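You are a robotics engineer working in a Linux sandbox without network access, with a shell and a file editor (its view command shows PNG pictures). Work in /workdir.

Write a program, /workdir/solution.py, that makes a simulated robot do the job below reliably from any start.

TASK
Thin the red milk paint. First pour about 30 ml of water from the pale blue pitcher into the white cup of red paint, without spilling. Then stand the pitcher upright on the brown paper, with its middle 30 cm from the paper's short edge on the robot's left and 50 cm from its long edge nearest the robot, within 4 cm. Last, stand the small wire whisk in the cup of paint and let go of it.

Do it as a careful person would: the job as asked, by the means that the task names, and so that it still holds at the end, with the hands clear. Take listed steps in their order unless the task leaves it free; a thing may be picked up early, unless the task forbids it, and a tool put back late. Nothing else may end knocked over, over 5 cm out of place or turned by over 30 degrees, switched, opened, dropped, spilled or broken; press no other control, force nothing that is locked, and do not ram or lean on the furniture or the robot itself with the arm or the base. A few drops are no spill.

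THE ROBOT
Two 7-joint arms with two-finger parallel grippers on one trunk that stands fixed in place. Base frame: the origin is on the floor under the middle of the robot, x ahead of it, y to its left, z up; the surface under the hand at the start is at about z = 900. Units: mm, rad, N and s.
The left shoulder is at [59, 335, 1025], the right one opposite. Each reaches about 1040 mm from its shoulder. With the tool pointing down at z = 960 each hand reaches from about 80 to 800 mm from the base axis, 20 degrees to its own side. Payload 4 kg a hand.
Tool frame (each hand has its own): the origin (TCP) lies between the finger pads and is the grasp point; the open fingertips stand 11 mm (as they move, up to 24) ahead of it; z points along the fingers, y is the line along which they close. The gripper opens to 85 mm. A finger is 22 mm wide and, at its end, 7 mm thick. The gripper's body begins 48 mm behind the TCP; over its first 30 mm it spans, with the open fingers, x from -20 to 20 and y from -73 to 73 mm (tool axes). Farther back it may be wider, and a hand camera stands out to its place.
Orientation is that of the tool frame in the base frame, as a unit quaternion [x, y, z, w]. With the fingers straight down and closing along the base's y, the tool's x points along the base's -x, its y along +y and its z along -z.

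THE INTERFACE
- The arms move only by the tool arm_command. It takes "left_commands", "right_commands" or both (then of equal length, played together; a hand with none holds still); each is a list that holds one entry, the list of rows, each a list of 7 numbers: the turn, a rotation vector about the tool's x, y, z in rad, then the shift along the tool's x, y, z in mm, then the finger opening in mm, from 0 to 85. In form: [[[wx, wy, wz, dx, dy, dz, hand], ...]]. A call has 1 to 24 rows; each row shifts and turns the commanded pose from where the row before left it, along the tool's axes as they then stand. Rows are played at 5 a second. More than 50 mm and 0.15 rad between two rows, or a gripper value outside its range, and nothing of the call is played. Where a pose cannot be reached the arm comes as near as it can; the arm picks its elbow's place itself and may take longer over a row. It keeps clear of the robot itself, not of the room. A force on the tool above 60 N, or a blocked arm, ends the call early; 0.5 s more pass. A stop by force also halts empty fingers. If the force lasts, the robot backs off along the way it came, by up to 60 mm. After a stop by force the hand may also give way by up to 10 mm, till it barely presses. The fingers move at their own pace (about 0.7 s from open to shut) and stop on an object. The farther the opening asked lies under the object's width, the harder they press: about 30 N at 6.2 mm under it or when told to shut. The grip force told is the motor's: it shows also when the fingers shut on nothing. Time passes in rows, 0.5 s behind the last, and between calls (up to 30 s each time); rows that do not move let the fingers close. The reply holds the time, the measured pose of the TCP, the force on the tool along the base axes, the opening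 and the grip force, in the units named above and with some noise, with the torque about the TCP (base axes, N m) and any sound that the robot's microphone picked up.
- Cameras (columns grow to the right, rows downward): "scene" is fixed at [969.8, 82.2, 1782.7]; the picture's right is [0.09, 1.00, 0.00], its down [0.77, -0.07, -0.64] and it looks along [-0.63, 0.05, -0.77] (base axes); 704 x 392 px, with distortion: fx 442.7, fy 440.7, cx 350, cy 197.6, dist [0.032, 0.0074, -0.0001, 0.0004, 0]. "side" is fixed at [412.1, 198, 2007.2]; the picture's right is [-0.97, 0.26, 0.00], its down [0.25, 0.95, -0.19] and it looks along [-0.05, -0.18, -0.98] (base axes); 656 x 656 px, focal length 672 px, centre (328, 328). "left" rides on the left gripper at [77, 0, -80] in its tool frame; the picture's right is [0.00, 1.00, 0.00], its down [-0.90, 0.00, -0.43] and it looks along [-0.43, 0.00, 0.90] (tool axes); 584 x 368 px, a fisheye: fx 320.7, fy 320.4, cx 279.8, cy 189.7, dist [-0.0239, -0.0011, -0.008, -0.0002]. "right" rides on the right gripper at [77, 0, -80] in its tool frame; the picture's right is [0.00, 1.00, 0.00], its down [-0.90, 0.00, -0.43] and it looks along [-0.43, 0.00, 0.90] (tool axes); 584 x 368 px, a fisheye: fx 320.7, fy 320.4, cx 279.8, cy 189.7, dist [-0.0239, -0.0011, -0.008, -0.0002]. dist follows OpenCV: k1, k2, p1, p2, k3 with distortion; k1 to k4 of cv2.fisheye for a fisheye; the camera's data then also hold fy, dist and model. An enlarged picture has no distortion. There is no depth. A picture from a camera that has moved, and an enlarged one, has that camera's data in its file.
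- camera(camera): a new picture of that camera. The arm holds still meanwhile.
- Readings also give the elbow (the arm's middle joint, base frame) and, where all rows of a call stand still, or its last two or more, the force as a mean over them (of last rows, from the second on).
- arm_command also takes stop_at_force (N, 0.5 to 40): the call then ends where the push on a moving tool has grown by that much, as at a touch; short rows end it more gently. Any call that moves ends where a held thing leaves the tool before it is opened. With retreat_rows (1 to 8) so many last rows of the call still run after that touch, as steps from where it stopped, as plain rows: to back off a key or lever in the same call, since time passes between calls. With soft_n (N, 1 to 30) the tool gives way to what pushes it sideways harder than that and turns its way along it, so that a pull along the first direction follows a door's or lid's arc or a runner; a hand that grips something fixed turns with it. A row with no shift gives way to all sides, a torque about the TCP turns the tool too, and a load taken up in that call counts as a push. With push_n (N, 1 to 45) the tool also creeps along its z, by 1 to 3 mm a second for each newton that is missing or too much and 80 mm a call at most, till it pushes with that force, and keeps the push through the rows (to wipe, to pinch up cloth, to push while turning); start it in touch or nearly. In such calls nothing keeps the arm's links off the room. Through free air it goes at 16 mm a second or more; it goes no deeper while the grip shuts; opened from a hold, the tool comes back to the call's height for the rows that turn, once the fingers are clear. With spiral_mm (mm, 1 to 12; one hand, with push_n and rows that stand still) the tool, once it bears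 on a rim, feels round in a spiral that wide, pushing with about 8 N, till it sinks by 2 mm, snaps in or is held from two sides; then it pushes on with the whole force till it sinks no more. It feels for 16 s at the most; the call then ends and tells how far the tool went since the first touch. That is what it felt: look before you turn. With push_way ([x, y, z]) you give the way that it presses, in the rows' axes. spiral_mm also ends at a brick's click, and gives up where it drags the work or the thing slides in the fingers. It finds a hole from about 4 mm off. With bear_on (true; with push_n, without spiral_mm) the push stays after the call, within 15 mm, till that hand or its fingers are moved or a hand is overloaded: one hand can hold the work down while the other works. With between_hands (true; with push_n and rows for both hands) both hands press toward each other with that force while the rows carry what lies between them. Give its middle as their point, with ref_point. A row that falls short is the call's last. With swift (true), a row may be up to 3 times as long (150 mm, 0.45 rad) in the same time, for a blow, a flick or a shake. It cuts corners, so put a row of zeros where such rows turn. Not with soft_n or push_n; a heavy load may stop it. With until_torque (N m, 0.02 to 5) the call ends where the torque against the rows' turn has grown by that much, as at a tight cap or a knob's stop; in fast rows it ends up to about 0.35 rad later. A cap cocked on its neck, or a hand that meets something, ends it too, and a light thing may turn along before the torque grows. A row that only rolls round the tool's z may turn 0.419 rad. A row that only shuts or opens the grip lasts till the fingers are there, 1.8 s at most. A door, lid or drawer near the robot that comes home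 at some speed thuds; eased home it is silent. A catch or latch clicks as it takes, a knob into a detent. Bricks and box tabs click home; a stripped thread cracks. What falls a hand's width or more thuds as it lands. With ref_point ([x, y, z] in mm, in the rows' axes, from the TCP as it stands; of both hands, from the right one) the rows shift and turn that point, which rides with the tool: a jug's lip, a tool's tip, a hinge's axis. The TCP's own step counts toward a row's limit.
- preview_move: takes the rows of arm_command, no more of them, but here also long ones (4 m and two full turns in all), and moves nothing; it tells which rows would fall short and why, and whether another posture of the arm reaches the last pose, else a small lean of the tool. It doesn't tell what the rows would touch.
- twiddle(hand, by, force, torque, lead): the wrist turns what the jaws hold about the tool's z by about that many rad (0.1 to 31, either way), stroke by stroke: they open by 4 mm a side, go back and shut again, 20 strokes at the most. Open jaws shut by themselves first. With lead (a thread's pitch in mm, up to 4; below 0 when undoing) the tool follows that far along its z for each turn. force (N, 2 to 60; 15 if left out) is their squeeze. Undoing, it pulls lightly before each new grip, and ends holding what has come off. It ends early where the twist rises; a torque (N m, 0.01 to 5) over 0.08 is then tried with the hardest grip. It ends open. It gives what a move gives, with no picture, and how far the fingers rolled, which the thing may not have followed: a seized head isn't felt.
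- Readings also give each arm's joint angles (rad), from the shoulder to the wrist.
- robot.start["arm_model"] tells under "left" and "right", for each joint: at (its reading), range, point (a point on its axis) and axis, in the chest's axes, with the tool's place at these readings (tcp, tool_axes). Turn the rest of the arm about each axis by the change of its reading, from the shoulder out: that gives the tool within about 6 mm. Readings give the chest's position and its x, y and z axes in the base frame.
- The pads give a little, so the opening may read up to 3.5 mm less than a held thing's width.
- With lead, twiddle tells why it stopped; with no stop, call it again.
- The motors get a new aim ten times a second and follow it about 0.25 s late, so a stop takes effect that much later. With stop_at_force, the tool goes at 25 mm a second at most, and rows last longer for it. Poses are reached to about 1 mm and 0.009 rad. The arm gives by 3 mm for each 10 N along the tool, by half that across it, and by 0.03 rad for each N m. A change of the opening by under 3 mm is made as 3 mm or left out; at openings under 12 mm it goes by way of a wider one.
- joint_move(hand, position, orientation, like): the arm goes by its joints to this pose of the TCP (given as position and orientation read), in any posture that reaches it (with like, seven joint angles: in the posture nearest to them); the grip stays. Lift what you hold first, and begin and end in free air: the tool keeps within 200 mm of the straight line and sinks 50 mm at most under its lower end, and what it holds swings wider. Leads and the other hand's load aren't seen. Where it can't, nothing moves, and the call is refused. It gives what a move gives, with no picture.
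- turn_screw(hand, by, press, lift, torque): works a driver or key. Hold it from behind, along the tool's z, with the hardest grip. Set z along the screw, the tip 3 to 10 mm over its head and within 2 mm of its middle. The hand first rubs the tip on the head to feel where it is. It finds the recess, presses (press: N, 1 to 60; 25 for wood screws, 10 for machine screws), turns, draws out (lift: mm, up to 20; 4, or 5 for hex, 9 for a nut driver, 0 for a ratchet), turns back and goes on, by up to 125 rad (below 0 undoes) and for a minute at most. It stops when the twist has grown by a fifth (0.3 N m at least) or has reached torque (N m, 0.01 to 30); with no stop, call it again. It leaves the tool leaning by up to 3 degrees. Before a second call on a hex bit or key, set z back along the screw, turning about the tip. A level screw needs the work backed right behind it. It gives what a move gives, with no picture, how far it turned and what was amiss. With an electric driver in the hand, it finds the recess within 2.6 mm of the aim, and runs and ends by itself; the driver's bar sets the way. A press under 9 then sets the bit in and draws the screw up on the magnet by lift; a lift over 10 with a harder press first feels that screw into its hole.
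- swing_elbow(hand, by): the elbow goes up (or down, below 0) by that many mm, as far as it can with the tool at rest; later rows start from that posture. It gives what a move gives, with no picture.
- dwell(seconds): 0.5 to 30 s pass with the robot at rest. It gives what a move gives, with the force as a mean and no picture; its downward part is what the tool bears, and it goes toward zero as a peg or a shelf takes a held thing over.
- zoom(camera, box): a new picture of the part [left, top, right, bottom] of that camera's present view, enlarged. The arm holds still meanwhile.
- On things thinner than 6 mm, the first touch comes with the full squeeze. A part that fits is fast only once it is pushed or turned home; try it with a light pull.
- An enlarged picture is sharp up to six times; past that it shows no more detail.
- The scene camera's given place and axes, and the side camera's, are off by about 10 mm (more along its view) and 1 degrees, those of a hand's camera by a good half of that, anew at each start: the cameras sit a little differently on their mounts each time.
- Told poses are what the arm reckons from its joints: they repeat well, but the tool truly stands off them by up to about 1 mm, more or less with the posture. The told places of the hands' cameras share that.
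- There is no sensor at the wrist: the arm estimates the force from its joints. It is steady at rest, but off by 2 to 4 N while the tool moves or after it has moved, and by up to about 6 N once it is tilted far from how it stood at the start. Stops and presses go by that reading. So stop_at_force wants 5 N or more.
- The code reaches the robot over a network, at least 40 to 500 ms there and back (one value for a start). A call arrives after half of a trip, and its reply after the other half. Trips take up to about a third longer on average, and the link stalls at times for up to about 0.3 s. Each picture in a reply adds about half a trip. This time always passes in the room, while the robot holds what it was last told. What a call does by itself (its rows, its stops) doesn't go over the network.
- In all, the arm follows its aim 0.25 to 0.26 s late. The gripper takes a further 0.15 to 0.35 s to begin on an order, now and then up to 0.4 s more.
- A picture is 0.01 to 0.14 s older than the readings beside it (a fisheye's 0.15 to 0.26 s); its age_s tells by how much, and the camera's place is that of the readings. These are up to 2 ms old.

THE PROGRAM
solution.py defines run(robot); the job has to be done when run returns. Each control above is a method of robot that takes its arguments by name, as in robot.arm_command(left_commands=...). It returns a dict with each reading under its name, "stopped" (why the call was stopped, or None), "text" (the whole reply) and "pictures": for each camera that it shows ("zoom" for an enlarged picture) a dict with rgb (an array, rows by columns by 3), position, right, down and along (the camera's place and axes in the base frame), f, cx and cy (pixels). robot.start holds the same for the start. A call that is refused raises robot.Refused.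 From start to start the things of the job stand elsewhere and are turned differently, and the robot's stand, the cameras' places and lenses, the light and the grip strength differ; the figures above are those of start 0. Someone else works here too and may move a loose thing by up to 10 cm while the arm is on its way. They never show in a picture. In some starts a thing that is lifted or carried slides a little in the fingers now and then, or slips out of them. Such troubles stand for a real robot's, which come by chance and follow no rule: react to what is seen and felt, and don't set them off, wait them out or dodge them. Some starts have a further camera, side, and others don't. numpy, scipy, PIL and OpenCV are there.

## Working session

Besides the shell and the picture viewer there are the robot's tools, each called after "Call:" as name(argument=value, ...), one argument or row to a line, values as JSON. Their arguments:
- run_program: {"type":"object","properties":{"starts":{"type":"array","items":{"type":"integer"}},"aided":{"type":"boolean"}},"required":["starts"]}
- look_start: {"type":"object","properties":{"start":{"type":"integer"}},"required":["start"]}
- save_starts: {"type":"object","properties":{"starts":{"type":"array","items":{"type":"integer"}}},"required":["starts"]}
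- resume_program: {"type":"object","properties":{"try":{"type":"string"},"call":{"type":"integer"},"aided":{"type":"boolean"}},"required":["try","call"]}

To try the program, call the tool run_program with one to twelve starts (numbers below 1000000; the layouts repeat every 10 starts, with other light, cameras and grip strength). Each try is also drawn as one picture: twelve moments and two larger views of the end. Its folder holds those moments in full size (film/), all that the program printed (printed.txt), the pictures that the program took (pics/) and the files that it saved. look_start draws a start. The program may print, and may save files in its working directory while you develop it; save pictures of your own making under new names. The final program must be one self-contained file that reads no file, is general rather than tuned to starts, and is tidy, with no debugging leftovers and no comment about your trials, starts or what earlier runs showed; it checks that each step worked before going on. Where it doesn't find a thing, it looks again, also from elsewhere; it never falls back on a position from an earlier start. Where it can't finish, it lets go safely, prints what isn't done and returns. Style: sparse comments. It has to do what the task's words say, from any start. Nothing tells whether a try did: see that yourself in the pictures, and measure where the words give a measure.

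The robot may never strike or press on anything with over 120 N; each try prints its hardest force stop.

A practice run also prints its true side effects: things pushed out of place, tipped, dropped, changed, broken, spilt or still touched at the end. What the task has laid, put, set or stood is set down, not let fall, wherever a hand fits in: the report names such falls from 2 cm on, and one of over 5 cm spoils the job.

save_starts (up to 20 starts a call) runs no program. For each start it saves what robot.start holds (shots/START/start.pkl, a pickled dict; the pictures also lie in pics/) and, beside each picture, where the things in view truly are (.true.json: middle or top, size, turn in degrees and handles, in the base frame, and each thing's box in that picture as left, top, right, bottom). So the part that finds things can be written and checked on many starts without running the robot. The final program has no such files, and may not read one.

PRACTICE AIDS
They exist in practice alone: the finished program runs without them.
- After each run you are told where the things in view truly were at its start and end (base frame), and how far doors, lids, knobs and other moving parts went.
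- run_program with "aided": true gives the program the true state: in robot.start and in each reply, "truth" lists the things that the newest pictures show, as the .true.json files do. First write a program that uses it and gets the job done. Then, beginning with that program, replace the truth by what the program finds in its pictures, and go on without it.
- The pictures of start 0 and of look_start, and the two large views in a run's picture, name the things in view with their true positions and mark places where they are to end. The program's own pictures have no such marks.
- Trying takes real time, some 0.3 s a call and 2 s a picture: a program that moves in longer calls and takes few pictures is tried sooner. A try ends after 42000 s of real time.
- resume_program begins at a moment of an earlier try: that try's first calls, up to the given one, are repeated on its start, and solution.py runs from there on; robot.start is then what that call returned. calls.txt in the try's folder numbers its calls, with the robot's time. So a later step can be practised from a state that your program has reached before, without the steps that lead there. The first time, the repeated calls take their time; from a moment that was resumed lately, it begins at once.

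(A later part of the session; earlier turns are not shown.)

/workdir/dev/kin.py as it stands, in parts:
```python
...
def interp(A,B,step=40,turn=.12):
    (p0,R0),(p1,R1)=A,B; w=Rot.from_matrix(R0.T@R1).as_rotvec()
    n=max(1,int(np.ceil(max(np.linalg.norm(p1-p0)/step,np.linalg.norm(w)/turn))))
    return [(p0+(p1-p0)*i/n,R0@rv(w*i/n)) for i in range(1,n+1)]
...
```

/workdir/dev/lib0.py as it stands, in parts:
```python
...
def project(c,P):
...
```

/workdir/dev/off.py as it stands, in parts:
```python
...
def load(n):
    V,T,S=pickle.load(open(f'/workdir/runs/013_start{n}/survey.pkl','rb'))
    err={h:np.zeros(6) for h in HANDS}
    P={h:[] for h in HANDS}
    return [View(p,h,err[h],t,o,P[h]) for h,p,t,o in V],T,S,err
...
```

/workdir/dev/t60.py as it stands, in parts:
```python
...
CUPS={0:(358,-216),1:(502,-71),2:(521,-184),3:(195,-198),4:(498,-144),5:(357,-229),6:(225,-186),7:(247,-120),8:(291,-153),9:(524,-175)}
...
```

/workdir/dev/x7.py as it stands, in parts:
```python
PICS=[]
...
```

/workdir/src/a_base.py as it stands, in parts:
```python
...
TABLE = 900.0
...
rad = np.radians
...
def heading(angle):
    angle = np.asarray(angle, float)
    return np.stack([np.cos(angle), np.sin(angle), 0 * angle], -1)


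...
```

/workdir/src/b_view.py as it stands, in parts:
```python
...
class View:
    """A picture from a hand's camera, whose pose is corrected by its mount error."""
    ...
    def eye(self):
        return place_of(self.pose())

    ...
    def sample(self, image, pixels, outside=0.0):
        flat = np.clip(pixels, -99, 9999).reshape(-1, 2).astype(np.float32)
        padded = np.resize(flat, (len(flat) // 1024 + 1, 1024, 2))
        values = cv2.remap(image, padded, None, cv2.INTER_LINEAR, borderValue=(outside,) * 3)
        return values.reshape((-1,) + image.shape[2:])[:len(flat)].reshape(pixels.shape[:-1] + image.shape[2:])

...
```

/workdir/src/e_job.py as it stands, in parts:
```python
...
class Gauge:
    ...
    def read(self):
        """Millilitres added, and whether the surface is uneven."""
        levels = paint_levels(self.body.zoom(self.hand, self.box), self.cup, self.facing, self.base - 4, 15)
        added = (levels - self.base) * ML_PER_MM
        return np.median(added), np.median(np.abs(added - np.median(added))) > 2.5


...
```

Call:
run_program(
  starts=[601,612,624,639,645,658,661,672,684,699,700,717],
  aided=true,
)

```text
start 601: the program ran to its end; ended at 191 s after 97 calls; force stops 0; side effects: spilled 5 ml, which were soaked up; paint cup is still touched; whisk is still touched; picture: runs/044_start601/film.png
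truly, at the start (base frame, mm): pale blue pitcher middle [510.0, 370.0, 978.0], turned 89.0 degrees; paint cup middle [502.0, -71.0, 938.0], turned -75.0 degrees; papered table top top [540.0, -300.0, 900.0], turned -90.0 degrees; mini whisk middle [316.0, 1.0, 912.0], turned -6.0 degrees; bottle cap middle [326.0, 323.0, 1030.0], turned -28.0 degrees; bonding agent bottle middle [326.0, 323.0, 967.0], turned -28.0 degrees; used measuring scoop middle [356.0, 231.0, 918.0], turned -90.0 degrees; two-inch paint brush middle [405.0, 57.0, 907.0], turned 4.0 degrees; kraft paper sheet middle [534.0, -316.0, 900.0], its own corners [[172.0, 411.0, 900.0], [165.0, -1039.0, 900.0], [887.0, -1044.0, 900.0], [888.0, 435.0, 900.0]], 100% lying open; white mixing cup middle [280.0, 595.0, 938.0], turned -90.0 degrees; half-painted board middle [504.0, -424.0, 910.0], turned -21.0 degrees
truly, at the end (base frame, mm): pale blue pitcher middle [509.0, 369.0, 978.0], turned 89.0 degrees; paint cup middle [502.0, -71.0, 938.0], turned -75.0 degrees; papered table top top [540.0, -300.0, 900.0], turned -90.0 degrees; mini whisk middle [523.0, -58.0, 960.0], turned -137.0 degrees; two-inch paint brush middle [405.0, 57.0, 907.0], turned 4.0 degrees; kraft paper sheet middle [534.0, -316.0, 900.0], its own corners [[172.0, 410.0, 900.0], [166.0, -1039.0, 900.0], [887.0, -1044.0, 900.0], [887.0, 435.0, 900.0]], 100% lying open; used measuring scoop middle [356.0, 231.0, 918.0], turned -90.0 degrees; half-painted board middle [504.0, -424.0, 910.0], turned -21.0 degrees; bottle cap middle [325.0, 322.0, 1030.0], turned -28.0 degrees; bonding agent bottle middle [325.0, 322.0, 967.0], turned -28.0 degrees

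start 612: the program ran to its end; ended at 194 s after 96 calls; force stops 0; side effects: paint cup is still touched; picture: runs/044_start612/film.png
truly, at the start (base frame, mm): pale blue pitcher middle [535.0, 141.0, 978.0], turned -105.0 degrees; paint cup middle [521.0, -184.0, 938.0], turned 108.0 degrees; papered table top top [540.0, -400.0, 900.0], turned -90.0 degrees; mini whisk middle [316.0, -99.0, 912.0], turned -6.0 degrees; bottle cap middle [326.0, 223.0, 1030.0], turned -28.0 degrees; used measuring scoop middle [356.0, 131.0, 918.0], turned -90.0 degrees; bonding agent bottle middle [326.0, 223.0, 967.0], turned -28.0 degrees; two-inch paint brush middle [405.0, -43.0, 907.0], turned 4.0 degrees; kraft paper sheet middle [534.0, -416.0, 900.0], its own corners [[172.0, 311.0, 900.0], [165.0, -1139.0, 900.0], [887.0, -1144.0, 900.0], [888.0, 335.0, 900.0]], 100% lying open
truly, at the end (base frame, mm): pale blue pitcher middle [535.0, 141.0, 978.0], turned -105.0 degrees; paint cup middle [505.0, -183.0, 938.0], turned 94.0 degrees; papered table top top [540.0, -400.0, 900.0], turned -90.0 degrees; mini whisk middle [529.0, -182.0, 960.0], turned 174.0 degrees; two-inch paint brush middle [405.0, -43.0, 907.0], turned 4.0 degrees; kraft paper sheet middle [534.0, -416.0, 900.0], its own corners [[172.0, 311.0, 900.0], [165.0, -1139.0, 900.0], [887.0, -1144.0, 900.0], [888.0, 335.0, 900.0]], 100% lying open; half-painted board middle [504.0, -525.0, 910.0], turned -21.0 degrees; used measuring scoop middle [356.0, 131.0, 918.0], turned -90.0 degrees
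truly, parts that move: kitchen scale tare button slides from 0 (shut) to 2 (open) mm: -0 at the start, -0 to -0 on the way, -0 at the end

start 624: the program ran to its end; ended at 188 s after 92 calls; force stops 0; side effects: paint cup is still touched; whisk is still touched; picture: runs/044_start624/film.png
truly, at the start (base frame, mm): pale blue pitcher middle [568.0, 288.0, 978.0], turned 160.0 degrees; paint cup middle [498.0, -144.0, 938.0], turned 154.0 degrees; papered table top top [540.0, -300.0, 900.0], turned -90.0 degrees; mini whisk middle [316.0, 1.0, 912.0], turned -6.0 degrees; white mixing cup middle [280.0, 595.0, 938.0], turned -90.0 degrees; bottle cap middle [326.0, 323.0, 1030.0], turned -28.0 degrees; kitchen scale tare button middle [238.0, 729.0, 919.0], slid to -0.0 (shut 0.0, open 2.0); powder spoon middle [475.0, 700.0, 909.0], turned -87.0 degrees; kitchen scale middle [320.0, 790.0, 909.0], turned -86.0 degrees; bonding agent bottle middle [326.0, 323.0, 967.0], turned -28.0 degrees; two-inch paint brush middle [405.0, 57.0, 907.0], turned 4.0 degrees; yellow mixing cup middle [580.0, 600.0, 938.0], turned -90.0 degrees; kraft paper sheet middle [534.0, -316.0, 900.0], its own corners [[172.0, 411.0, 900.0], [165.0, -1039.0, 900.0], [887.0, -1044.0, 900.0], [888.0, 435.0, 900.0]], 100% lying open; half-painted board middle [504.0, -425.0, 910.0], turned -21.0 degrees; used measuring scoop middle [356.0, 231.0, 918.0], turned -90.0 degrees; mixer switch middle [424.0, 922.0, 933.0], slid to 0.0 (shut 0.0, open 12.0)
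truly, at the end (base frame, mm): pale blue pitcher middle [568.0, 288.0, 978.0], turned 160.0 degrees; paint cup middle [498.0, -143.0, 938.0], turned 155.0 degrees; papered table top top [540.0, -300.0, 900.0], turned -90.0 degrees; mini whisk middle [523.0, -140.0, 961.0], turned -167.0 degrees; kraft paper sheet middle [534.0, -316.0, 900.0], its own corners [[172.0, 411.0, 900.0], [165.0, -1039.0, 900.0], [887.0, -1044.0, 900.0], [888.0, 435.0, 900.0]], 100% lying open; two-inch paint brush middle [405.0, 57.0, 907.0], turned 4.0 degrees; half-painted board middle [504.0, -425.0, 910.0], turned -21.0 degrees; used measuring scoop middle [356.0, 231.0, 918.0], turned -90.0 degrees
truly, parts that move: kitchen scale tare button slides from 0 (shut) to 2 (open) mm: -0 at the start, -0 to -0 on the way, -0 at the end; mixer switch slides from 0 (shut) to 12 (open) mm: 0 at the start, 0 to 0 on the way, 0 at the end

start 639: the program ran to its end; ended at 223 s after 100 calls; force stops 0; side effects: paint cup is still touched; picture: runs/044_start639/film.png
truly, at the start (base frame, mm): pale blue pitcher middle [562.0, 248.0, 978.0], turned -61.0 degrees; paint cup middle [524.0, -175.0, 938.0], turned -102.0 degrees; papered table top top [540.0, -400.0, 900.0], turned -90.0 degrees; mini whisk middle [316.0, -99.0, 912.0], turned -6.0 degrees; white mixing cup middle [280.0, 495.0, 938.0], turned -90.0 degrees; kitchen scale tare button middle [238.0, 629.0, 919.0], slid to -0.0 (shut 0.0, open 2.0); kitchen scale middle [320.0, 690.0, 909.0], turned -86.0 degrees; powder spoon middle [475.0, 600.0, 909.0], turned -87.0 degrees; yellow mixing cup middle [580.0, 500.0, 938.0], turned -90.0 degrees; bottle cap middle [326.0, 223.0, 1030.0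], turned -28.0 degrees; mixer switch middle [424.0, 822.0, 933.0], slid to 0.0 (shut 0.0, open 12.0); two-inch paint brush middle [405.0, -43.0, 907.0], turned 4.0 degrees; cordless paint mixer middle [423.0, 822.0, 915.0], turned -90.0 degrees; powder tub middle [590.0, 710.0, 943.0], turned -55.0 degrees; bonding agent bottle middle [326.0, 223.0, 967.0], turned -28.0 degrees
truly, at the end (base frame, mm): pale blue pitcher middle [562.0, 248.0, 978.0], turned -61.0 degrees; paint cup middle [523.0, -174.0, 938.0], turned -103.0 degrees; papered table top top [540.0, -400.0, 900.0], turned -90.0 degrees; mini whisk middle [547.0, -173.0, 960.0], turned 179.0 degrees; two-inch paint brush middle [405.0, -43.0, 907.0], turned 4.0 degrees; kraft paper sheet middle [534.0, -416.0, 900.0], its own corners [[172.0, 311.0, 900.0], [165.0, -1139.0, 900.0], [887.0, -1144.0, 900.0], [888.0, 335.0, 900.0]], 100% lying open; half-painted board middle [504.0, -525.0, 910.0], turned -21.0 degrees; used measuring scoop middle [356.0, 131.0, 918.0], turned -90.0 degrees
truly, parts that move: kitchen scale tare button slides from 0 (shut) to 2 (open) mm: -0 at the start, -0 to -0 on the way, -0 at the end; mixer switch slides from 0 (shut) to 12 (open) mm: 0 at the start, 0 to 0 on the way, 0 at the end

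start 645: the program ran to its end; ended at 219 s after 100 calls; force stops 0; side effects: spilled 6 ml, which were soaked up; paint cup is still touched; whisk is still touched; picture: runs/044_start645/film.png
truly, at the start (base frame, mm): pale blue pitcher middle [552.0, 197.0, 978.0], turned 75.0 degrees; paint cup middle [357.0, -229.0, 938.0], turned -89.0 degrees; papered table top top [540.0, -350.0, 900.0], turned -90.0 degrees; mini whisk middle [316.0, -49.0, 912.0], turned -6.0 degrees; white mixing cup middle [280.0, 545.0, 938.0], turned -90.0 degrees; bottle cap middle [326.0, 273.0, 1030.0], turned -28.0 degrees; kitchen scale tare button middle [238.0, 679.0, 919.0], slid to -0.0 (shut 0.0, open 2.0); powder spoon middle [475.0, 650.0, 909.0], turned -87.0 degrees; kitchen scale middle [320.0, 740.0, 909.0], turned -86.0 degrees; yellow mixing cup middle [580.0, 550.0, 938.0], turned -90.0 degrees; bonding agent bottle middle [326.0, 273.0, 967.0], turned -28.0 degrees; two-inch paint brush middle [405.0, 7.0, 907.0], turned 4.0 degrees; powder tub middle [590.0, 760.0, 943.0], turned -55.0 degrees; kraft paper sheet middle [534.0, -366.0, 900.0], its own corners [[172.0, 361.0, 900.0], [165.0, -1089.0, 900.0], [887.0, -1094.0, 900.0], [888.0, 385.0, 900.0]], 100% lying open; mixer switch middle [424.0, 872.0, 933.0], slid to 0.0 (shut 0.0, open 12.0); cordless paint mixer middle [423.0, 872.0, 915.0], turned -90.0 degrees
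truly, at the end (base frame, mm): pale blue pitcher middle [551.0, 196.0, 978.0], turned 76.0 degrees; paint cup middle [357.0, -229.0, 938.0], turned -90.0 degrees; papered table top top [540.0, -350.0, 900.0], turned -90.0 degrees; mini whisk middle [381.0, -223.0, 960.0], turned -154.0 degrees; kraft paper sheet middle [534.0, -367.0, 901.0], its own corners [[170.0, 357.0, 900.0], [165.0, -1089.0, 900.0], [887.0, -1094.0, 900.0], [886.0, 385.0, 900.0]], 100% lying open; two-inch paint brush middle [405.0, 5.0, 907.0], turned 4.0 degrees; half-painted board middle [504.0, -475.0, 910.0], turned -21.0 degrees; used measuring scoop middle [355.0, 179.0, 918.0], turned -90.0 degrees
truly, parts that move: kitchen scale tare button slides from 0 (shut) to 2 (open) mm: -0 at the start, -0 to -0 on the way, -0 at the end; mixer switch slides from 0 (shut) to 12 (open) mm: 0 at the start, 0 to 0 on the way, 0 at the end

start 658: the program ran to its end; ended at 628 s after 238 calls; force stops 0; side effects: spilled 17 ml, which were soaked up; paint cup is still touched; whisk is still touched; picture: runs/044_start658/film.png
truly, at the start (base frame, mm): pale blue pitcher middle [647.0, 269.0, 978.0], turned -70.0 degrees; paint cup middle [291.0, -153.0, 938.0], turned 99.0 degrees; papered table top top [540.0, -300.0, 900.0], turned -90.0 degrees; mini whisk middle [316.0, 1.0, 912.0], turned -6.0 degrees; white mixing cup middle [280.0, 595.0, 938.0], turned -90.0 degrees; bottle cap middle [326.0, 323.0, 1030.0], turned -28.0 degrees; kitchen scale tare button middle [238.0, 729.0, 919.0], slid to -0.0 (shut 0.0, open 2.0); two-inch paint brush middle [405.0, 57.0, 907.0], turned 4.0 degrees; powder spoon middle [475.0, 700.0, 909.0], turned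 -87.0 degrees; bonding agent bottle middle [326.0, 323.0, 967.0], turned -28.0 degrees; kitchen scale middle [320.0, 790.0, 909.0], turned -86.0 degrees; yellow mixing cup middle [580.0, 600.0, 938.0], turned -90.0 degrees; kraft paper sheet middle [534.0, -316.0, 900.0], its own corners [[172.0, 411.0, 900.0], [165.0, -1039.0, 900.0], [887.0, -1044.0, 900.0], [888.0, 435.0, 900.0]], 100% lying open; used measuring scoop middle [356.0, 231.0, 918.0], turned -90.0 degrees; mixer switch middle [424.0, 922.0, 933.0], slid to 0.0 (shut 0.0, open 12.0); powder tub middle [590.0, 810.0, 943.0], turned -55.0 degrees
truly, at the end (base frame, mm): pale blue pitcher middle [647.0, 269.0, 978.0], turned -70.0 degrees; paint cup middle [279.0, -155.0, 938.0], turned 96.0 degrees; papered table top top [540.0, -300.0, 900.0], turned -90.0 degrees; mini whisk middle [255.0, -152.0, 960.0], turned -6.0 degrees; two-inch paint brush middle [405.0, 57.0, 907.0], turned 4.0 degrees; kraft paper sheet middle [534.0, -316.0, 900.0], its own corners [[172.0, 411.0, 900.0], [165.0, -1039.0, 900.0], [887.0, -1044.0, 900.0], [888.0, 435.0, 900.0]], 100% lying open; half-painted board middle [504.0, -425.0, 910.0], turned -21.0 degrees; used measuring scoop middle [356.0, 231.0, 918.0], turned -90.0 degrees
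truly, parts that move: kitchen scale tare button slides from 0 (shut) to 2 (open) mm: -0 at the start, -0 to -0 on the way, -0 at the end; mixer switch slides from 0 (shut) to 12 (open) mm: 0 at the start, 0 to 0 on the way, 0 at the end

start 661: the program ran to its end; ended at 255 s after 122 calls; force stops 0; side effects: spilled 8 ml, which were soaked up; paint cup is still touched; whisk is still touched; picture: runs/044_start661/film.png
truly, at the start (base frame, mm): pale blue pitcher middle [510.0, 370.0, 978.0], turned 89.0 degrees; paint cup middle [502.0, -71.0, 938.0], turned -75.0 degrees; papered table top top [540.0, -300.0, 900.0], turned -90.0 degrees; mini whisk middle [316.0, 1.0, 912.0], turned -6.0 degrees; white mixing cup middle [280.0, 595.0, 938.0], turned -90.0 degrees; kitchen scale tare button middle [238.0, 729.0, 919.0], slid to -0.0 (shut 0.0, open 2.0); two-inch paint brush middle [405.0, 57.0, 907.0], turned 4.0 degrees; bottle cap middle [326.0, 323.0, 1030.0], turned -28.0 degrees; kitchen scale middle [320.0, 790.0, 909.0], turned -86.0 degrees; powder spoon middle [475.0, 700.0, 909.0], turned -87.0 degrees; bonding agent bottle middle [326.0, 323.0, 967.0], turned -28.0 degrees; yellow mixing cup middle [580.0, 600.0, 938.0], turned -90.0 degrees; kraft paper sheet middle [534.0, -316.0, 900.0], its own corners [[172.0, 411.0, 900.0], [165.0, -1039.0, 900.0], [887.0, -1044.0, 900.0], [888.0, 435.0, 900.0]], 100% lying open; used measuring scoop middle [356.0, 231.0, 918.0], turned -90.0 degrees; mixer switch middle [424.0, 922.0, 933.0], slid to 0.0 (shut 0.0, open 12.0); cordless paint mixer middle [423.0, 922.0, 915.0], turned -90.0 degrees
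truly, at the end (base frame, mm): pale blue pitcher middle [510.0, 370.0, 978.0], turned 89.0 degrees; paint cup middle [502.0, -73.0, 938.0], turned -72.0 degrees; papered table top top [540.0, -300.0, 900.0], turned -90.0 degrees; mini whisk middle [518.0, -56.0, 959.0], turned -127.0 degrees; two-inch paint brush middle [405.0, 57.0, 907.0], turned 4.0 degrees; kraft paper sheet middle [534.0, -316.0, 900.0], its own corners [[172.0, 410.0, 900.0], [165.0, -1039.0, 900.0], [887.0, -1044.0, 900.0], [888.0, 435.0, 900.0]], 100% lying open; used measuring scoop middle [356.0, 231.0, 918.0], turned -90.0 degrees; half-painted board middle [504.0, -425.0, 910.0], turned -21.0 degrees; bottle cap middle [326.0, 323.0, 1030.0], turned -28.0 degrees; bonding agent bottle middle [326.0, 323.0, 967.0], turned -28.0 degrees
truly, parts that move: kitchen scale tare button slides from 0 (shut) to 2 (open) mm: -0 at the start, -0 to -0 on the way, -0 at the end; mixer switch slides from 0 (shut) to 12 (open) mm: 0 at the start, 0 to 0 on the way, 0 at the end

start 672: the program ran to its end; ended at 201 s after 97 calls; force stops 0; side effects: spilled 6 ml, which were soaked up; paint cup is still touched; picture: runs/044_start672/film.png
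truly, at the start (base frame, mm): pale blue pitcher middle [535.0, 141.0, 978.0], turned -105.0 degrees; paint cup middle [521.0, -184.0, 938.0], turned 108.0 degrees; papered table top top [540.0, -400.0, 900.0], turned -90.0 degrees; mini whisk middle [316.0, -99.0, 912.0], turned -6.0 degrees; bottle cap middle [326.0, 223.0, 1030.0], turned -28.0 degrees; bonding agent bottle middle [326.0, 223.0, 967.0], turned -28.0 degrees; used measuring scoop middle [356.0, 131.0, 918.0], turned -90.0 degrees; two-inch paint brush middle [405.0, -43.0, 907.0], turned 4.0 degrees; kraft paper sheet middle [534.0, -416.0, 900.0], its own corners [[172.0, 311.0, 900.0], [165.0, -1139.0, 900.0], [887.0, -1144.0, 900.0], [888.0, 335.0, 900.0]], 100% lying open; half-painted board middle [504.0, -525.0, 910.0], turned -21.0 degrees
truly, at the end (base frame, mm): pale blue pitcher middle [533.0, 140.0, 978.0], turned -104.0 degrees; paint cup middle [521.0, -186.0, 938.0], turned 109.0 degrees; papered table top top [540.0, -400.0, 900.0], turned -90.0 degrees; mini whisk middle [545.0, -183.0, 960.0], turned -175.0 degrees; two-inch paint brush middle [405.0, -44.0, 907.0], turned 4.0 degrees; kraft paper sheet middle [534.0, -417.0, 901.0], its own corners [[169.0, 307.0, 900.0], [166.0, -1140.0, 900.0], [888.0, -1144.0, 900.0], [885.0, 336.0, 900.0]], 100% lying open; half-painted board middle [504.0, -525.0, 910.0], turned -21.0 degrees; used measuring scoop middle [354.0, 129.0, 918.0], turned -90.0 degrees
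truly, parts that move: kitchen scale tare button slides from 0 (shut) to 2 (open) mm: -0 at the start, -0 to -0 on the way, -0 at the end

start 684: the program ran to its end; ended at 300 s after 129 calls; force stops 0; side effects: spilled 9 ml, which were soaked up; paint cup is still touched; kraft paper is still touched; picture: runs/044_start684/film.png
truly, at the start (base frame, mm): pale blue pitcher middle [568.0, 288.0, 978.0], turned 160.0 degrees; paint cup middle [498.0, -144.0, 938.0], turned 154.0 degrees; papered table top top [540.0, -300.0, 900.0], turned -90.0 degrees; mini whisk middle [316.0, 1.0, 912.0], turned -6.0 degrees; white mixing cup middle [280.0, 595.0, 938.0], turned -90.0 degrees; bottle cap middle [326.0, 323.0, 1030.0], turned -28.0 degrees; kitchen scale tare button middle [238.0, 729.0, 919.0], slid to -0.0 (shut 0.0, open 2.0); powder spoon middle [475.0, 700.0, 909.0], turned -87.0 degrees; kitchen scale middle [320.0, 790.0, 909.0], turned -86.0 degrees; bonding agent bottle middle [326.0, 323.0, 967.0], turned -28.0 degrees; two-inch paint brush middle [405.0, 57.0, 907.0], turned 4.0 degrees; yellow mixing cup middle [580.0, 600.0, 938.0], turned -90.0 degrees; kraft paper sheet middle [534.0, -316.0, 900.0], its own corners [[172.0, 411.0, 900.0], [165.0, -1039.0, 900.0], [887.0, -1044.0, 900.0], [888.0, 435.0, 900.0]], 100% lying open; half-painted board middle [504.0, -425.0, 910.0], turned -21.0 degrees; used measuring scoop middle [356.0, 231.0, 918.0], turned -90.0 degrees; mixer switch middle [424.0, 922.0, 933.0], slid to 0.0 (shut 0.0, open 12.0)
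truly, at the end (base frame, mm): pale blue pitcher middle [568.0, 288.0, 978.0], turned 160.0 degrees; paint cup middle [500.0, -146.0, 938.0], turned 154.0 degrees; papered table top top [540.0, -300.0, 900.0], turned -90.0 degrees; mini whisk middle [524.0, -146.0, 959.0], turned 179.0 degrees; kraft paper sheet middle [534.0, -316.0, 900.0], its own corners [[172.0, 410.0, 900.0], [165.0, -1039.0, 900.0], [887.0, -1044.0, 900.0], [888.0, 435.0, 900.0]], 100% lying open; two-inch paint brush middle [405.0, 56.0, 907.0], turned 4.0 degrees; half-painted board middle [504.0, -425.0, 910.0], turned -21.0 degrees; used measuring scoop middle [356.0, 231.0, 918.0], turned -90.0 degrees
truly, parts that move: kitchen scale tare button slides from 0 (shut) to 2 (open) mm: -0 at the start, -0 to -0 on the way, -0 at the end; mixer switch slides from 0 (shut) to 12 (open) mm: 0 at the start, 0 to 0 on the way, 0 at the end

start 699: the program ran to its end; ended at 244 s after 108 calls; force stops 0; side effects: spilled 6 ml, which were soaked up; paint cup is still touched; picture: runs/044_start699/film.png
truly, at the start (base frame, mm): pale blue pitcher middle [562.0, 248.0, 978.0], turned -61.0 degrees; paint cup middle [524.0, -175.0, 938.0], turned -102.0 degrees; papered table top top [540.0, -400.0, 900.0], turned -90.0 degrees; mini whisk middle [316.0, -99.0, 912.0], turned -6.0 degrees; white mixing cup middle [280.0, 495.0, 938.0], turned -90.0 degrees; kitchen scale tare button middle [238.0, 629.0, 919.0], slid to -0.0 (shut 0.0, open 2.0); kitchen scale middle [320.0, 690.0, 909.0], turned -86.0 degrees; two-inch paint brush middle [405.0, -43.0, 907.0], turned 4.0 degrees; powder spoon middle [475.0, 600.0, 909.0], turned -87.0 degrees; yellow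 mixing cup middle [580.0, 500.0, 938.0], turned -90.0 degrees; bottle cap middle [326.0, 223.0, 1030.0], turned -28.0 degrees; mixer switch middle [424.0, 822.0, 933.0], slid to 0.0 (shut 0.0, open 12.0); used measuring scoop middle [356.0, 131.0, 918.0], turned -90.0 degrees; cordless paint mixer middle [423.0, 822.0, 915.0], turned -90.0 degrees; powder tub middle [590.0, 710.0, 943.0], turned -55.0 degrees; bonding agent bottle middle [326.0, 223.0, 967.0], turned -28.0 degrees
truly, at the end (base frame, mm): pale blue pitcher middle [562.0, 248.0, 978.0], turned -61.0 degrees; paint cup middle [520.0, -171.0, 938.0], turned -115.0 degrees; papered table top top [540.0, -400.0, 900.0], turned -90.0 degrees; mini whisk middle [544.0, -175.0, 960.0], turned 167.0 degrees; two-inch paint brush middle [405.0, -43.0, 907.0], turned 4.0 degrees; kraft paper sheet middle [534.0, -416.0, 900.0], its own corners [[172.0, 311.0, 900.0], [165.0, -1139.0, 900.0], [887.0, -1144.0, 900.0], [888.0, 335.0, 900.0]], 100% lying open; half-painted board middle [504.0, -525.0, 910.0], turned -21.0 degrees; used measuring scoop middle [356.0, 131.0, 918.0], turned -90.0 degrees
truly, parts that move: kitchen scale tare button slides from 0 (shut) to 2 (open) mm: -0 at the start, -0 to -0 on the way, -0 at the end; mixer switch slides from 0 (shut) to 12 (open) mm: 0 at the start, 0 to 0 on the way, 0 at the end

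start 700: the program ran to its end; ended at 219 s after 94 calls; force stops 0; side effects: spilled 6 ml, which were soaked up; paint cup is still touched; whisk is still touched; picture: runs/044_start700/film.png
truly, at the start (base frame, mm): pale blue pitcher middle [627.0, 249.0, 978.0], turned 99.0 degrees; paint cup middle [358.0, -216.0, 938.0], turned -148.0 degrees; papered table top top [540.0, -350.0, 900.0], turned -90.0 degrees; mini whisk middle [316.0, -49.0, 912.0], turned -6.0 degrees; white mixing cup middle [280.0, 545.0, 938.0], turned -90.0 degrees; kitchen scale tare button middle [238.0, 679.0, 919.0], slid to -0.0 (shut 0.0, open 2.0); bottle cap middle [326.0, 273.0, 1030.0], turned -28.0 degrees; powder spoon middle [475.0, 650.0, 909.0], turned -87.0 degrees; kitchen scale middle [320.0, 740.0, 909.0], turned -86.0 degrees; yellow mixing cup middle [580.0, 550.0, 938.0], turned -90.0 degrees; bonding agent bottle middle [326.0, 273.0, 967.0], turned -28.0 degrees; two-inch paint brush middle [405.0, 7.0, 907.0], turned 4.0 degrees; powder tub middle [590.0, 760.0, 943.0], turned -55.0 degrees; mixer switch middle [424.0, 872.0, 933.0], slid to 0.0 (shut 0.0, open 12.0); kraft paper sheet middle [534.0, -366.0, 900.0], its own corners [[172.0, 361.0, 900.0], [165.0, -1089.0, 900.0], [887.0, -1094.0, 900.0], [888.0, 385.0, 900.0]], 100% lying open; cordless paint mixer middle [423.0, 872.0, 915.0], turned -90.0 degrees
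truly, at the end (base frame, mm): pale blue pitcher middle [625.0, 247.0, 978.0], turned 99.0 degrees; paint cup middle [357.0, -215.0, 938.0], turned -148.0 degrees; papered table top top [540.0, -350.0, 900.0], turned -90.0 degrees; mini whisk middle [379.0, -206.0, 960.0], turned -154.0 degrees; two-inch paint brush middle [405.0, 4.0, 907.0], turned 4.0 degrees; kraft paper sheet middle [534.0, -367.0, 901.0], its own corners [[170.0, 357.0, 900.0], [165.0, -1089.0, 900.0], [887.0, -1094.0, 900.0], [885.0, 385.0, 900.0]], 100% lying open; half-painted board middle [504.0, -474.0, 910.0], turned -21.0 degrees; used measuring scoop middle [355.0, 178.0, 918.0], turned -90.0 degrees
truly, parts that move: kitchen scale tare button slides from 0 (shut) to 2 (open) mm: -0 at the start, -0 to -0 on the way, -0 at the end; mixer switch slides from 0 (shut) to 12 (open) mm: 0 at the start, 0 to 0 on the way, 0 at the end

start 717: the program ran to its end; ended at 847 s after 302 calls; force stops 0; side effects: spilled 17 ml, which were soaked up; picture: runs/044_start717/film.png
truly, at the start (base frame, mm): pale blue pitcher middle [745.0, 215.0, 978.0], turned -170.0 degrees; paint cup middle [247.0, -120.0, 938.0], turned 138.0 degrees; papered table top top [590.0, -300.0, 900.0], turned -90.0 degrees; mini whisk middle [366.0, 1.0, 912.0], turned -6.0 degrees; white mixing cup middle [330.0, 595.0, 938.0], turned -90.0 degrees; kitchen scale tare button middle [288.0, 729.0, 919.0], slid to -0.0 (shut 0.0, open 2.0); bottle cap middle [376.0, 323.0, 1030.0], turned -28.0 degrees; kitchen scale middle [370.0, 790.0, 909.0], turned -86.0 degrees; bonding agent bottle middle [376.0, 323.0, 967.0], turned -28.0 degrees; powder spoon middle [525.0, 700.0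, 909.0], turned -87.0 degrees; two-inch paint brush middle [455.0, 57.0, 907.0], turned 4.0 degrees; yellow mixing cup middle [630.0, 600.0, 938.0], turned -90.0 degrees; kraft paper sheet middle [584.0, -316.0, 900.0], its own corners [[222.0, 411.0, 900.0], [215.0, -1039.0, 900.0], [937.0, -1044.0, 900.0], [938.0, 435.0, 900.0]], 100% lying open; used measuring scoop middle [406.0, 231.0, 918.0], turned -90.0 degrees
truly, at the end (base frame, mm): pale blue pitcher middle [745.0, 215.0, 978.0], turned -170.0 degrees; paint cup middle [245.0, -118.0, 938.0], turned 138.0 degrees; papered table top top [590.0, -300.0, 900.0], turned -90.0 degrees; mini whisk middle [221.0, -118.0, 960.0], turned -1.0 degrees; two-inch paint brush middle [455.0, 57.0, 907.0], turned 4.0 degrees; kraft paper sheet middle [584.0, -316.0, 900.0], its own corners [[222.0, 411.0, 900.0], [215.0, -1039.0, 900.0], [937.0, -1044.0, 900.0], [938.0, 435.0, 900.0]], 100% lying open; used measuring scoop middle [406.0, 231.0, 918.0], turned -90.0 degrees; half-painted board middle [554.0, -425.0, 910.0], turned -21.0 degrees
truly, parts that move: kitchen scale tare button slides from 0 (shut) to 2 (open) mm: -0 at the start, -0 to -0 on the way, -0 at the end
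```

```bash
cd /workdir; for r in runs/044*; do echo "== $(basename $r)"; grep -E " X |STOP|Error|Stopped" $r/out.txt | cut -c1-170; done
```

```text
== 044_start601
 98.4 STOP arm_command stopped in row 1 (left hand): the held thing left the tool; the commanded pose i
180.1 X 0 A dip 41 back 10 free 28 w 10 w 12 cup [0. 0.] 0.0 0 whisk [19. 16.] 960.0 2 41
191.2 X missed 0.0
== 044_start612
181.7 X 0 B dipback 54 free 66 w 211 w 12 cup [-16.   2.] -13.0 0 whisk [25.  1.] 960.0 -6 51
193.5 X missed 0.0
== 044_start624
177.1 X 0 C all 70 w 10 w 12 cup [ 0. -1.] 0.0 0 whisk [24.  5.] 960.0 1 40
188.4 X missed 0.0
== 044_start639
205.7 X 0 D dip 46 backfree 23 w 13 w 15 cup [0. 0.] 0.0 0 whisk [25.  2.] 960.0 0 50
222.7 X missed 0.0
== 044_start645
 90.8 STOP arm_command stopped in row 1 (left hand): the held thing left the tool; the commanded pose i
208.6 X 0 E dip 56 w 102 w 92 back 21 w 103 w 94 free 56 w 10 w 12 cup [ 1. -1.] -1.0 0 whisk [22. 10.] 960.0 1 41
219.2 X missed 0.0
== 044_start658
 87.5 STOP arm_command stopped in row 11 (left hand): the force on the tool changed by as much as was a
168.7 X 0 A dip 56 back 16 free 15 w 10 w 12 cup [0. 0.] 0.0 0 whisk [-24.   4.] 960.0 0 42
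238.2 X 1 B dipback 48 free 62 w 273 w 11 cup [-3. -3.] -5.0 0 whisk [-23.   9.] 960.0 -6 40
306.5 X 2 C all 45 w 13 w 14 cup [0. 0.] 0.0 0 whisk [-23.   5.] 960.0 2 37
375.2 X 3 D dip 35 backfree 10 w 11 w 12 cup [0. 0.] 0.0 0 whisk [-23.   6.] 960.0 0 39
478.3 X 4 E dip 34 w 63 w 70 back 14 w 63 w 70 free 14 w 11 w 11 cup [0. 0.] 0.0 0 whisk [-23.   4.] 960.0 2 38
548.4 X 5 A dip 34 back 13 free 14 w 11 w 11 cup [0. 0.] 0.0 0 whisk [-23.   5.] 960.0 0 39
617.9 X 6 B dipback 57 free 14 w 13 w 13 cup [0. 0.] 0.0 0 whisk [-24.   3.] 960.0 3 41
627.8 X missed 0.0
== 044_start661
173.2 X 0 B dipback 64 free 35 w 10 w 13 cup [ 0. -1.] 1.0 0 whisk [17. 19.] 960.0 0 38
242.5 X 1 C all 51 w 10 w 12 cup [0. 0.] 0.0 0 whisk [16. 19.] 960.0 1 39
254.7 X missed 0.0
== 044_start672
188.8 X 0 C all 149 w 210 w 14 cup [ 0. -2.] 0.0 0 whisk [24.  3.] 960.0 4 52
201.2 X missed 0.0
== 044_start684
178.6 X 0 D dip 58 backfree 20 w 10 w 12 cup [0. 0.] 0.0 0 whisk [23.  9.] 960.0 1 40
285.7 X 1 E dip 58 w 25 w 20 back 25 w 88 w 83 free 18 w 13 w 14 cup [0. 0.] 0.0 0 whisk [24.  0.] 959.0 -16 143
298.1 STOP arm_command stopped in row 15 (left hand): the arm was blocked (hand on something outside); 
299.7 X missed 0.0
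== 044_start699
229.4 X 0 E dip 57 w 86 w 89 back 19 w 83 w 80 free 52 w 288 w 14 cup [-3.  3.] -12.0 0 whisk [24. -3.] 960.0 -12 52
243.4 X missed 0.0
== 044_start700
204.0 X 0 A dip 58 back 23 free 34 w 13 w 16 cup [0. 0.] 0.0 0 whisk [20. 14.] 960.0 0 44
219.3 X missed 0.0
== 044_start717
 85.4 STOP arm_command stopped in row 10 (left hand): the force on the tool changed by as much as was a
165.9 X 0 B dipback 51 free 16 w 12 w 13 cup [1. 0.] 0.0 0 whisk [-24.   2.] 960.0 -1 38
232.8 X 1 C all 49 w 10 w 12 cup [0. 0.] 0.0 0 whisk [-24.   2.] 960.0 0 39
300.1 X 2 D dip 35 backfree 15 w 12 w 12 cup [1. 0.] 0.0 0 whisk [-25.   0.] 960.0 -3 40
402.2 X 3 E dip 35 w 87 w 82 back 16 w 84 w 80 free 25 w 12 w 13 cup [ 0. -1.] -1.0 0 whisk [-24.   2.] 960.0 -3 39
471.6 X 4 A dip 52 back 15 free 27 w 11 w 11 cup [-1.  1.] 0.0 0 whisk [-24.   1.] 960.0 0 39
540.7 X 5 B dipback 43 free 23 w 11 w 11 cup [1. 0.] 0.0 0 whisk [-25.   1.] 960.0 -1 39
607.9 X 6 C all 41 w 10 w 11 cup [0. 0.] 0.0 0 whisk [-24.   0.] 960.0 -2 39
675.2 X 7 D dip 35 backfree 10 w 11 w 11 cup [0. 0.] 0.0 0 whisk [-24.   1.] 960.0 -1 39
777.2 X 8 E dip 35 w 69 w 71 back 15 w 77 w 73 free 14 w 11 w 12 cup [0. 0.] 0.0 0 whisk [-24.   2.] 960.0 -1 39
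846.6 X 9 A dip 34 back 10 free 11 w 11 w 12 cup [0. 0.] 0.0 0 whisk [-24.   0.] 960.0 -1 39
```

```bash
cd /workdir; cat > dev/t68.py <<'E'
exec(open('/workdir/dev/t60.py').read().split('def amounts')[0])
def series(d,show=False):
    J=json.load(open(d+'/pics/000_scene.json')); PICS=pickle.load(open(d+'/pics.pkl','rb'))
    F=[cv2.GaussianBlur(cv2.imdecode(p[2],1).astype(np.float32),(0,0),1.) for p in PICS]
    S=cv2.GaussianBlur(cv2.imread(d+'/pics/000_scene.png')[...,::-1].astype(np.float32),(0,0),1.)
    v=View({**J,'rgb':S},'scene',np.zeros(6),np.eye(4),0,[]); cup=np.array(CUPS[int(d[-1])],float)
    r=np.arange(0,600,4.)+2; P=np.r_[cup,TABLE]+r[:,None,None]*heading(rad(np.arange(0,360,2.))); px=v.project(P)
    ok=(px>2).all(-1)&(px<v.size-2).all(-1)&(P[...,0]>235)&(P[...,0]<875)&(P[...,1]<300)
    B=np.log(v.sample(S,px)+5); ref=np.median(B[ok&(r[:,None]<300)],0); ok&=(np.abs((B-ref)[...,0]-(B-ref)[...,2])<.1)&(np.abs(B-ref)[...,1]<.4)
    A=np.log(v.sample(F[0],px)+5); ok&=np.abs((A-B)[...,1]-np.median((A-B)[...,1][ok]))<.35; out=[]
    for (t,tag,_),im in zip(PICS,F):
        dd=np.log(v.sample(im,px)+5)-A; m=ok&(np.abs(dd[...,1]-np.median(dd[...,1][ok]))<.25); e=dd[...,0]-dd[...,1]
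        prof=np.array([np.median(e[i][m[i]]) if m[i].sum()>6 else np.nan for i in range(len(r))]); good=~np.isnan(prof)&(r>66); prof=np.interp(r,r[good],prof[good]); prof-=np.median(prof[r>480])
        p=prof.copy(); p[np.abs(p)<.005]=0; a=(p*2*np.pi*r*4)[r<480].sum()/3000; out.append((t,tag,a))
        if show: print('%4d %-12s %4.1f'%(t,tag,a),*['%3d'%(1000*x) for x in prof[17:110:3]])
    return out
if __name__=='__main__':
  for a in sys.argv[1:]: print(a); series(glob.glob('/workdir/runs/044_start'+a)[0],True)
E
python3 dev/t68.py 717 | head -48; python3 dev/t68.py 645
```

```text
717
  94 zero          0.0   0   0   0   0   0   0   0   0   0   0   0   0   0   0   0   0   0   0   0   0   0   0   0   0   0   0   0   0   0   0   0
 104 warm0         1.9  76  76  76  83  66  60  45  37  25  17   7   3   1   1   1   0   0   0   1   0   0   1   0   0   0   0   0   1   0   0   0
 110 warm1         2.1  72  71  62  62  63  61  52  40  36  16  14  19   7   2   0   0   2   1   2   0   0   0   1   0   0   0   0   1   0   0   0
 116 warm2         2.1  61  52  60  68  65  56  53  41  37  26  19  13  14   6   3   1   2   2   1   0   0   0   0   0   0   0   0   1   1   0   0
 121 warm3         2.0  41  67  70  64  56  53  45  39  31  26  24  15  13  11   7   0   1   0   0   0   0   0   1   0   0   0   0   0   0   0  -1
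 127 warm4         2.1  61  61  56  60  55  50  41  24  25  38  38  19   8  10   8   2   1   0   0   1   1   1   0   0   0   0   0   1   1   0   0
 133 warm5         1.9  54  52  54  53  51  45  19  15  29  40  43  25   6   4   8   4   2   1   1   2   1   2   0   0   0   0   0   1   0   0   0
 138 warm6         1.8  43  53  53  54  45  16   8  24  50  52  43  17   6   3   3   3   4   2   2   0   0   1   2   1   1   0   0   1   0   0   0
 144 warm7         1.6  41  46  49  29   2   4  20  41  52  51  42  19   8   2   3   3   4   2   2   0   0   1   0   0   0   0   0   1   0   0   1
 144 0B before     1.7  43  53  49  31   3   7  22  42  53  51  45  25   5   3   5   0   4   2   3   1   0   1   0   0   1   0   0   0   0   0   0
 158 0B end 8      3.4 100 100  85  79  61  71  70  61  52  44  45  43  21  12   5   6  14   9   3   0   0   2   0   2   1   1   0   1   0   0   0
 165 0B end 16     3.2  67  60  60  62  67  73  63  56  51  48  42  48  33  17  18   5   9  15   7   2   1   2   1   1   2   1   1   1   0   0   0
 187 0 recovered   4.5  68  68  68  80  93 105  77  68  65  63  55  51  42  48  45  35   5   4   7  13  11   8   2   2   1   0   1   3   2   0   1
 212 1C before     4.6  49  70  57  59  57  64  85  88  68  58  55  54  48  37  42  45  42  20   8   5   4   7  13   6   2   2   1   3   0   1   0
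 225 1C end 8      5.8  93  93  80 120 126 101  69  65  67  67  57  57  53  36  44  46  49  40  12   3   5   3   6  13  10   3   3   4   1   0   0
 232 1C end 16     6.2 102 132 120 134 115  64  59  63  68  62  63  59  53  48  41  47  51  45  33   6   3   5   7  14  15   6   2   3   1   0   0
 253 1 recovered   7.0  92  92  92  97 101 115 125  96  70  68  62  62  58  55  46  36  46  48  48  44  26   8   4   3   7  13   9   4   4   2   1
 279 2D before     7.4 129 131 132 107  63  58  57  57  60  64  61  65  57  56  53  50  34  40  48  47  45  38  12   2   4   5  11  30   7   2   1
 292 2D end 8      9.0 132 123  90  97 114 135 123  95  64  61  64  63  59  57  56  49  38  43  49  47  49  44  33  12  11   9   9  29  26  10   4
 300 2D end 16     8.6  78  83  93 131 138 127  97  68  59  61  63  62  57  57  56  51  46  39  44  46  48  48  38  19  10   8   8  18  28  27   4
 321 2 recovered   9.8 117 117 103 107 110 108 115 128 121  70  64  66  61  56  55  57  49  38  43  43  46  50  46  33  18   3   4  13   6  10  31
 347 3E before    10.2 145 131 129 139 139 124  76  59  57  59  58  66  58  58  57  55  53  48  37  36  42  48  48  45  39  10   5  13   4   5   7
 358 3E dip 8     10.4 110 110  89 100 110 106 122 135 105  65  57  62  60  56  56  57  53  48  41  36  44  45  46  49  42  26  11  13  20   6   3
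 366 3E dip 16    10.4 112 112  73  93  94 123 133 134 102  64  56  63  60  57  57  57  55  48  45  24  41  45  47  47  45  30  20  11  17   8   3
 376 3E back 8    10.2  77  84  94 132 140 137 130 113  62  57  54  61  61  55  53  54  54  50  47  34  37  43  44  47  46  44  25  18  20  20   1
 384 3E back 16   10.0 122 132 131 137 137 123  74  61  58  54  55  62  57  57  55  55  53  52  47  42  36  42  43  45  43  43  32  21  21  24   4
 394 3E end 8     10.3 115 121 106 112  99 110 129 127  86  58  56  60  57  54  53  55  52  50  48  44  29  36  44  43  45  46  39  36  22  21   3
 402 3E end 16    10.1 107 109  83  87 108 132 131 126  87  56  53  57  57  55  53  53  52  50  48  44  28  38  39  42  42  42  37  35  20  26   1
 423 3 recovered  10.5 112 112 101 112 112  97 100 102 118 122  58  59  57  55  52  51  49  47  48  47  40  30  34  40  41  43  41  42  32  21  -1
 449 4A before    10.1  74  81  94 128 133 134 129 128  78  54  47  49  50  53  51  48  47  46  46  44  43  41  26  35  39  40  40  43  39  37   6
 463 4A end 8     10.9 154 156 149 157 146 113  92 106 117 104  54  52  49  48  46  44  46  43  45  40  40  37  32  33  34  34  37  40  39  34  23
 471 4A end 16    10.4 147 155 136 144  91  76  97 122 123 108  50  48  45  46  49  46  45  41  41  40  39  37  30  30  34  35  35  38  36  35  26
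 493 4 recovered  11.2 144 137 148 148 149 139 101  96 101 108 103  56  49  46  46  43  40  38  40  38  38  36  29  24  30  30  31  35  32  33  33
 519 5B before    11.6  66  79  70  75 105 124 128 131 128 117  55  50  46  47  46  47  45  44  45  43  43  42  38  33  31  35  35  39  39  37  39
 533 5B end 8     12.4 153 144 145 152 151 131  92  87 114 117  82  60  43  44  43  46  43  39  42  39  41  40  36  36  31  30  34  36  36  33  36
 540 5B end 16    12.6 155 151 153 153 123  78  80  96 116 123  90  64  45  44  44  50  45  40  41  39  39  42  38  36  35  33  34  37  37  35  37
 562 5 recovered  11.6 141 145 141 148 147 132  90  79 104 113 102  64  44  38  40  40  40  35  36  35  35  36  34  31  28  27  25  30  30  31  32
 588 6C before     8.2  40  52  46  64  98 113 113 113 114 100  41  35  29  28  27  28  33  30  27  27  26  27  24  24  22  18  16  20  21  21  22
 600 6C end 8     11.3 142 143 141 149 141  96  79  91 115 113  77  52  39  35  39  39  39  36  36  33  34  35  34  33  31  29  27  31  29  28  30
 607 6C end 16    11.5 144 146 145 139  84  67  88 110 120 119  71  56  42  39  38  40  44  39  37  35  35  36  35  35  35  31  27  30  28  29  31
 629 6 recovered   6.5 118 118 121 131 126 112  65  60  81  88  80  41  22  15  16  17  19  15  15  13  14  14  12  12  11  11   8   9   9   7   9
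 654 7D before     3.3  20  34  32  41  75  87  91  94  91  86  40  17  11   5   7   7  10   9   9   6   7   5   4   5   3   4   2   2   0  -1  -3
 667 7D end 8      4.4 112 116 115 121 114  80  49  51  86  87  64  38  13  10   8   8   9  11   7   5   5   7   5   4   6   4   2   3   1  -2  -7
 675 7D end 16     4.1 116 118 114 110  55  34  48  78  91  89  70  40  15   9   6   6   6  11  11   6   6   7   4   4   5   6   2   2   1  -2 -12
 696 7 recovered   4.5  99 116 114 121 119 115  91  58  51  74  79  70  29  11   9   7   5   7  10   7   6   6   4   3   2   4   3   4   2   0 -11
 722 8E before     3.1  30  29  31  29  30  53  84  93  93  91  78  38  16   8   6   4   6   7  12   6   6   7   5   3   2   4   1   4   3   1  -2
 733 8E dip 8      4.2 117 115 111 119 115  95  52  44  70  83  77  54  20   8   6   4   5   5  11   7   7   4   4   4   2   2   3   3   3   0   0
645
 101 zero          0.0   0   0   0   0   0   0   0   0   0   0   0   0   0   0   0   0   0   0   0   0   0   0   0   0   0   0   0   0   0   0   0
 111 warm0         1.2  67  65  59  53  50  38  22  15   2   2   0   0   0   0   0   0   0   0   0   0   0   0   0   0   0   0   0   1   0   0   0
 117 warm1         1.4  67  59  57  51  55  44  16  28  19   3   1   0   0   0   1   0   0   0   0   0   0   0   0   0  -1   0   0   1   0   0   0
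 123 warm2         1.3  54  55  54  49  51  34  21  37  29  12   1   1   0   0   0   0   0   0   0   0   0   0  -1  -1   0   0  -2   0  -1  -1   0
 129 warm3         1.3  55  39  41  36  51  43  43  16  21  27   4   2   1   2   0   1   1   2   2   0   1   0   0   0   1   1   1   0   1   0   0
 134 warm4         0.9  -1   8  33  50  50  48  29  18  10  29   4   0   0   0   0   0   0   0   0   2   0   0   0   0   0   0   0   0   0   0   0
 140 warm5         1.2  48  54  54  54  52  48  35  19   3  13   3   1   0   0   0   0   0   3   0   0   0   0   0   0   0   0   0   0   0   0   0
 146 warm6         1.1  54  57  55  55  54  50   9   4   2   3   3   2   2   2   1   1   1   2   2   2   2   1   0   0   0   2   1   0   1   0   0
 152 warm7         0.9  55  57  54  53  47   7   3   1   1   2   2   2   1   1   0   1   1   3   1   2   1   1   0   0   1   1   1   1   1   0   0
 152 0E before     0.9  54  56  54  53  46   5   2   0   1   2   2   2   2   1   0   1   0   2   1   1   1   1   0   1   0   1   0   0   1   1   0
 163 0E dip 8      5.3 218 196 178 165 131 115 101  63  53  50  46  43  42  26   8   4   2   3   2   1   2   0   0   0  -1   0   0   0   1   0   0
 171 0E dip 16     7.4 248 250 231 195 182 139 117 115  91  62  52  50  48  45  39  34  29  19   4   2   2   1   0   0   0   0   1   0   0  -1   0
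 182 0E back 8     9.5 292 278 271 243 193 187 152 118 109  99  80  59  56  52  47  46  44  44  42   7   4   2   0   2   1   1   1   1   2   0   0
 190 0E back 16   10.6 308 286 278 268 237 189 181 153 115 106  91  73  60  54  49  45  45  44  44  39   9   3   0   0   0   0   0   0   0   0   0
 200 0E end 8      7.3 179 155 164 156 149 135 126 122 105  66  57  56  53  50  38  45  45  27  21  20  10   3   0   1   1   2   1   1   1   0   0
 208 0E end 16     7.4 159 165 151 140 133 129 124 115 103  65  57  56  55  55  52  39  45  45  23  21  16  12   3   1   0   0   1   2   2   1   1Exception ignored on flushing sys.stdout:
BrokenPipeError: [Errno 32] Broken pipe
```

```bash
cd /workdir; cat > dev/t69.py <<'E'
__name__='x'; exec(open('/workdir/dev/t68.py').read())
import collections
V=collections.defaultdict(list)
for d in sorted(glob.glob('/workdir/runs/%s*'%sys.argv[1])):
    s=series(d); o=[]; T={tag:a for t,tag,a in s}
    for t,tag,a in s:
        if tag.endswith('before') and int(tag[0])<4:
            k=tag[:2]; x=T[k+' end 16']-a; V[k[1]].append(round(x,1)); o.append('%s %.1f'%(k,x)+(' (%.1f %.1f)'%(T[k+' dip 16']-a,T[k+' back 16']-a) if k[1]=='E' else ''))
    print(d[-3:],'warm %.1f %.1f'%(T['warm1'],T['warm7']),*o,sep=' | ')
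for k in sorted(V): print(k,np.mean(V[k]).round(1),*V[k])
E
python3 dev/t69.py 044
```

```text
601 | warm 1.7 1.3 | 0A 1.5
612 | warm 1.5 1.1 | 0B 2.1
624 | warm 1.3 1.1 | 0C 0.7
639 | warm 1.5 1.1 | 0D 1.3
645 | warm 1.4 0.9 | 0E 6.5 (6.5 9.8)
658 | warm 1.1 1.1 | 0A 1.2 | 1B 1.9 | 2C 1.0 | 3D 1.0
661 | warm 1.4 1.2 | 0B 1.4 | 1C -0.4
672 | warm 1.5 1.2 | 0C 3.2
684 | warm 1.4 0.9 | 0D 1.8 | 1E 14.3 (1.6 13.1)
699 | warm 1.7 1.1 | 0E 3.8 (1.4 1.9)
700 | warm 1.4 1.4 | 0A 1.5
717 | warm 2.1 1.6 | 0B 1.5 | 1C 1.6 | 2D 1.2 | 3E -0.1 (0.2 -0.2)
A 1.4 1.5 1.2 1.5
B 1.7 2.1 1.9 1.4 1.5
C 1.2 0.7 1.0 -0.4 3.2 1.6
D 1.3 1.3 1.0 1.8 1.2
E 6.1 6.5 14.3 3.8 -0.1
```

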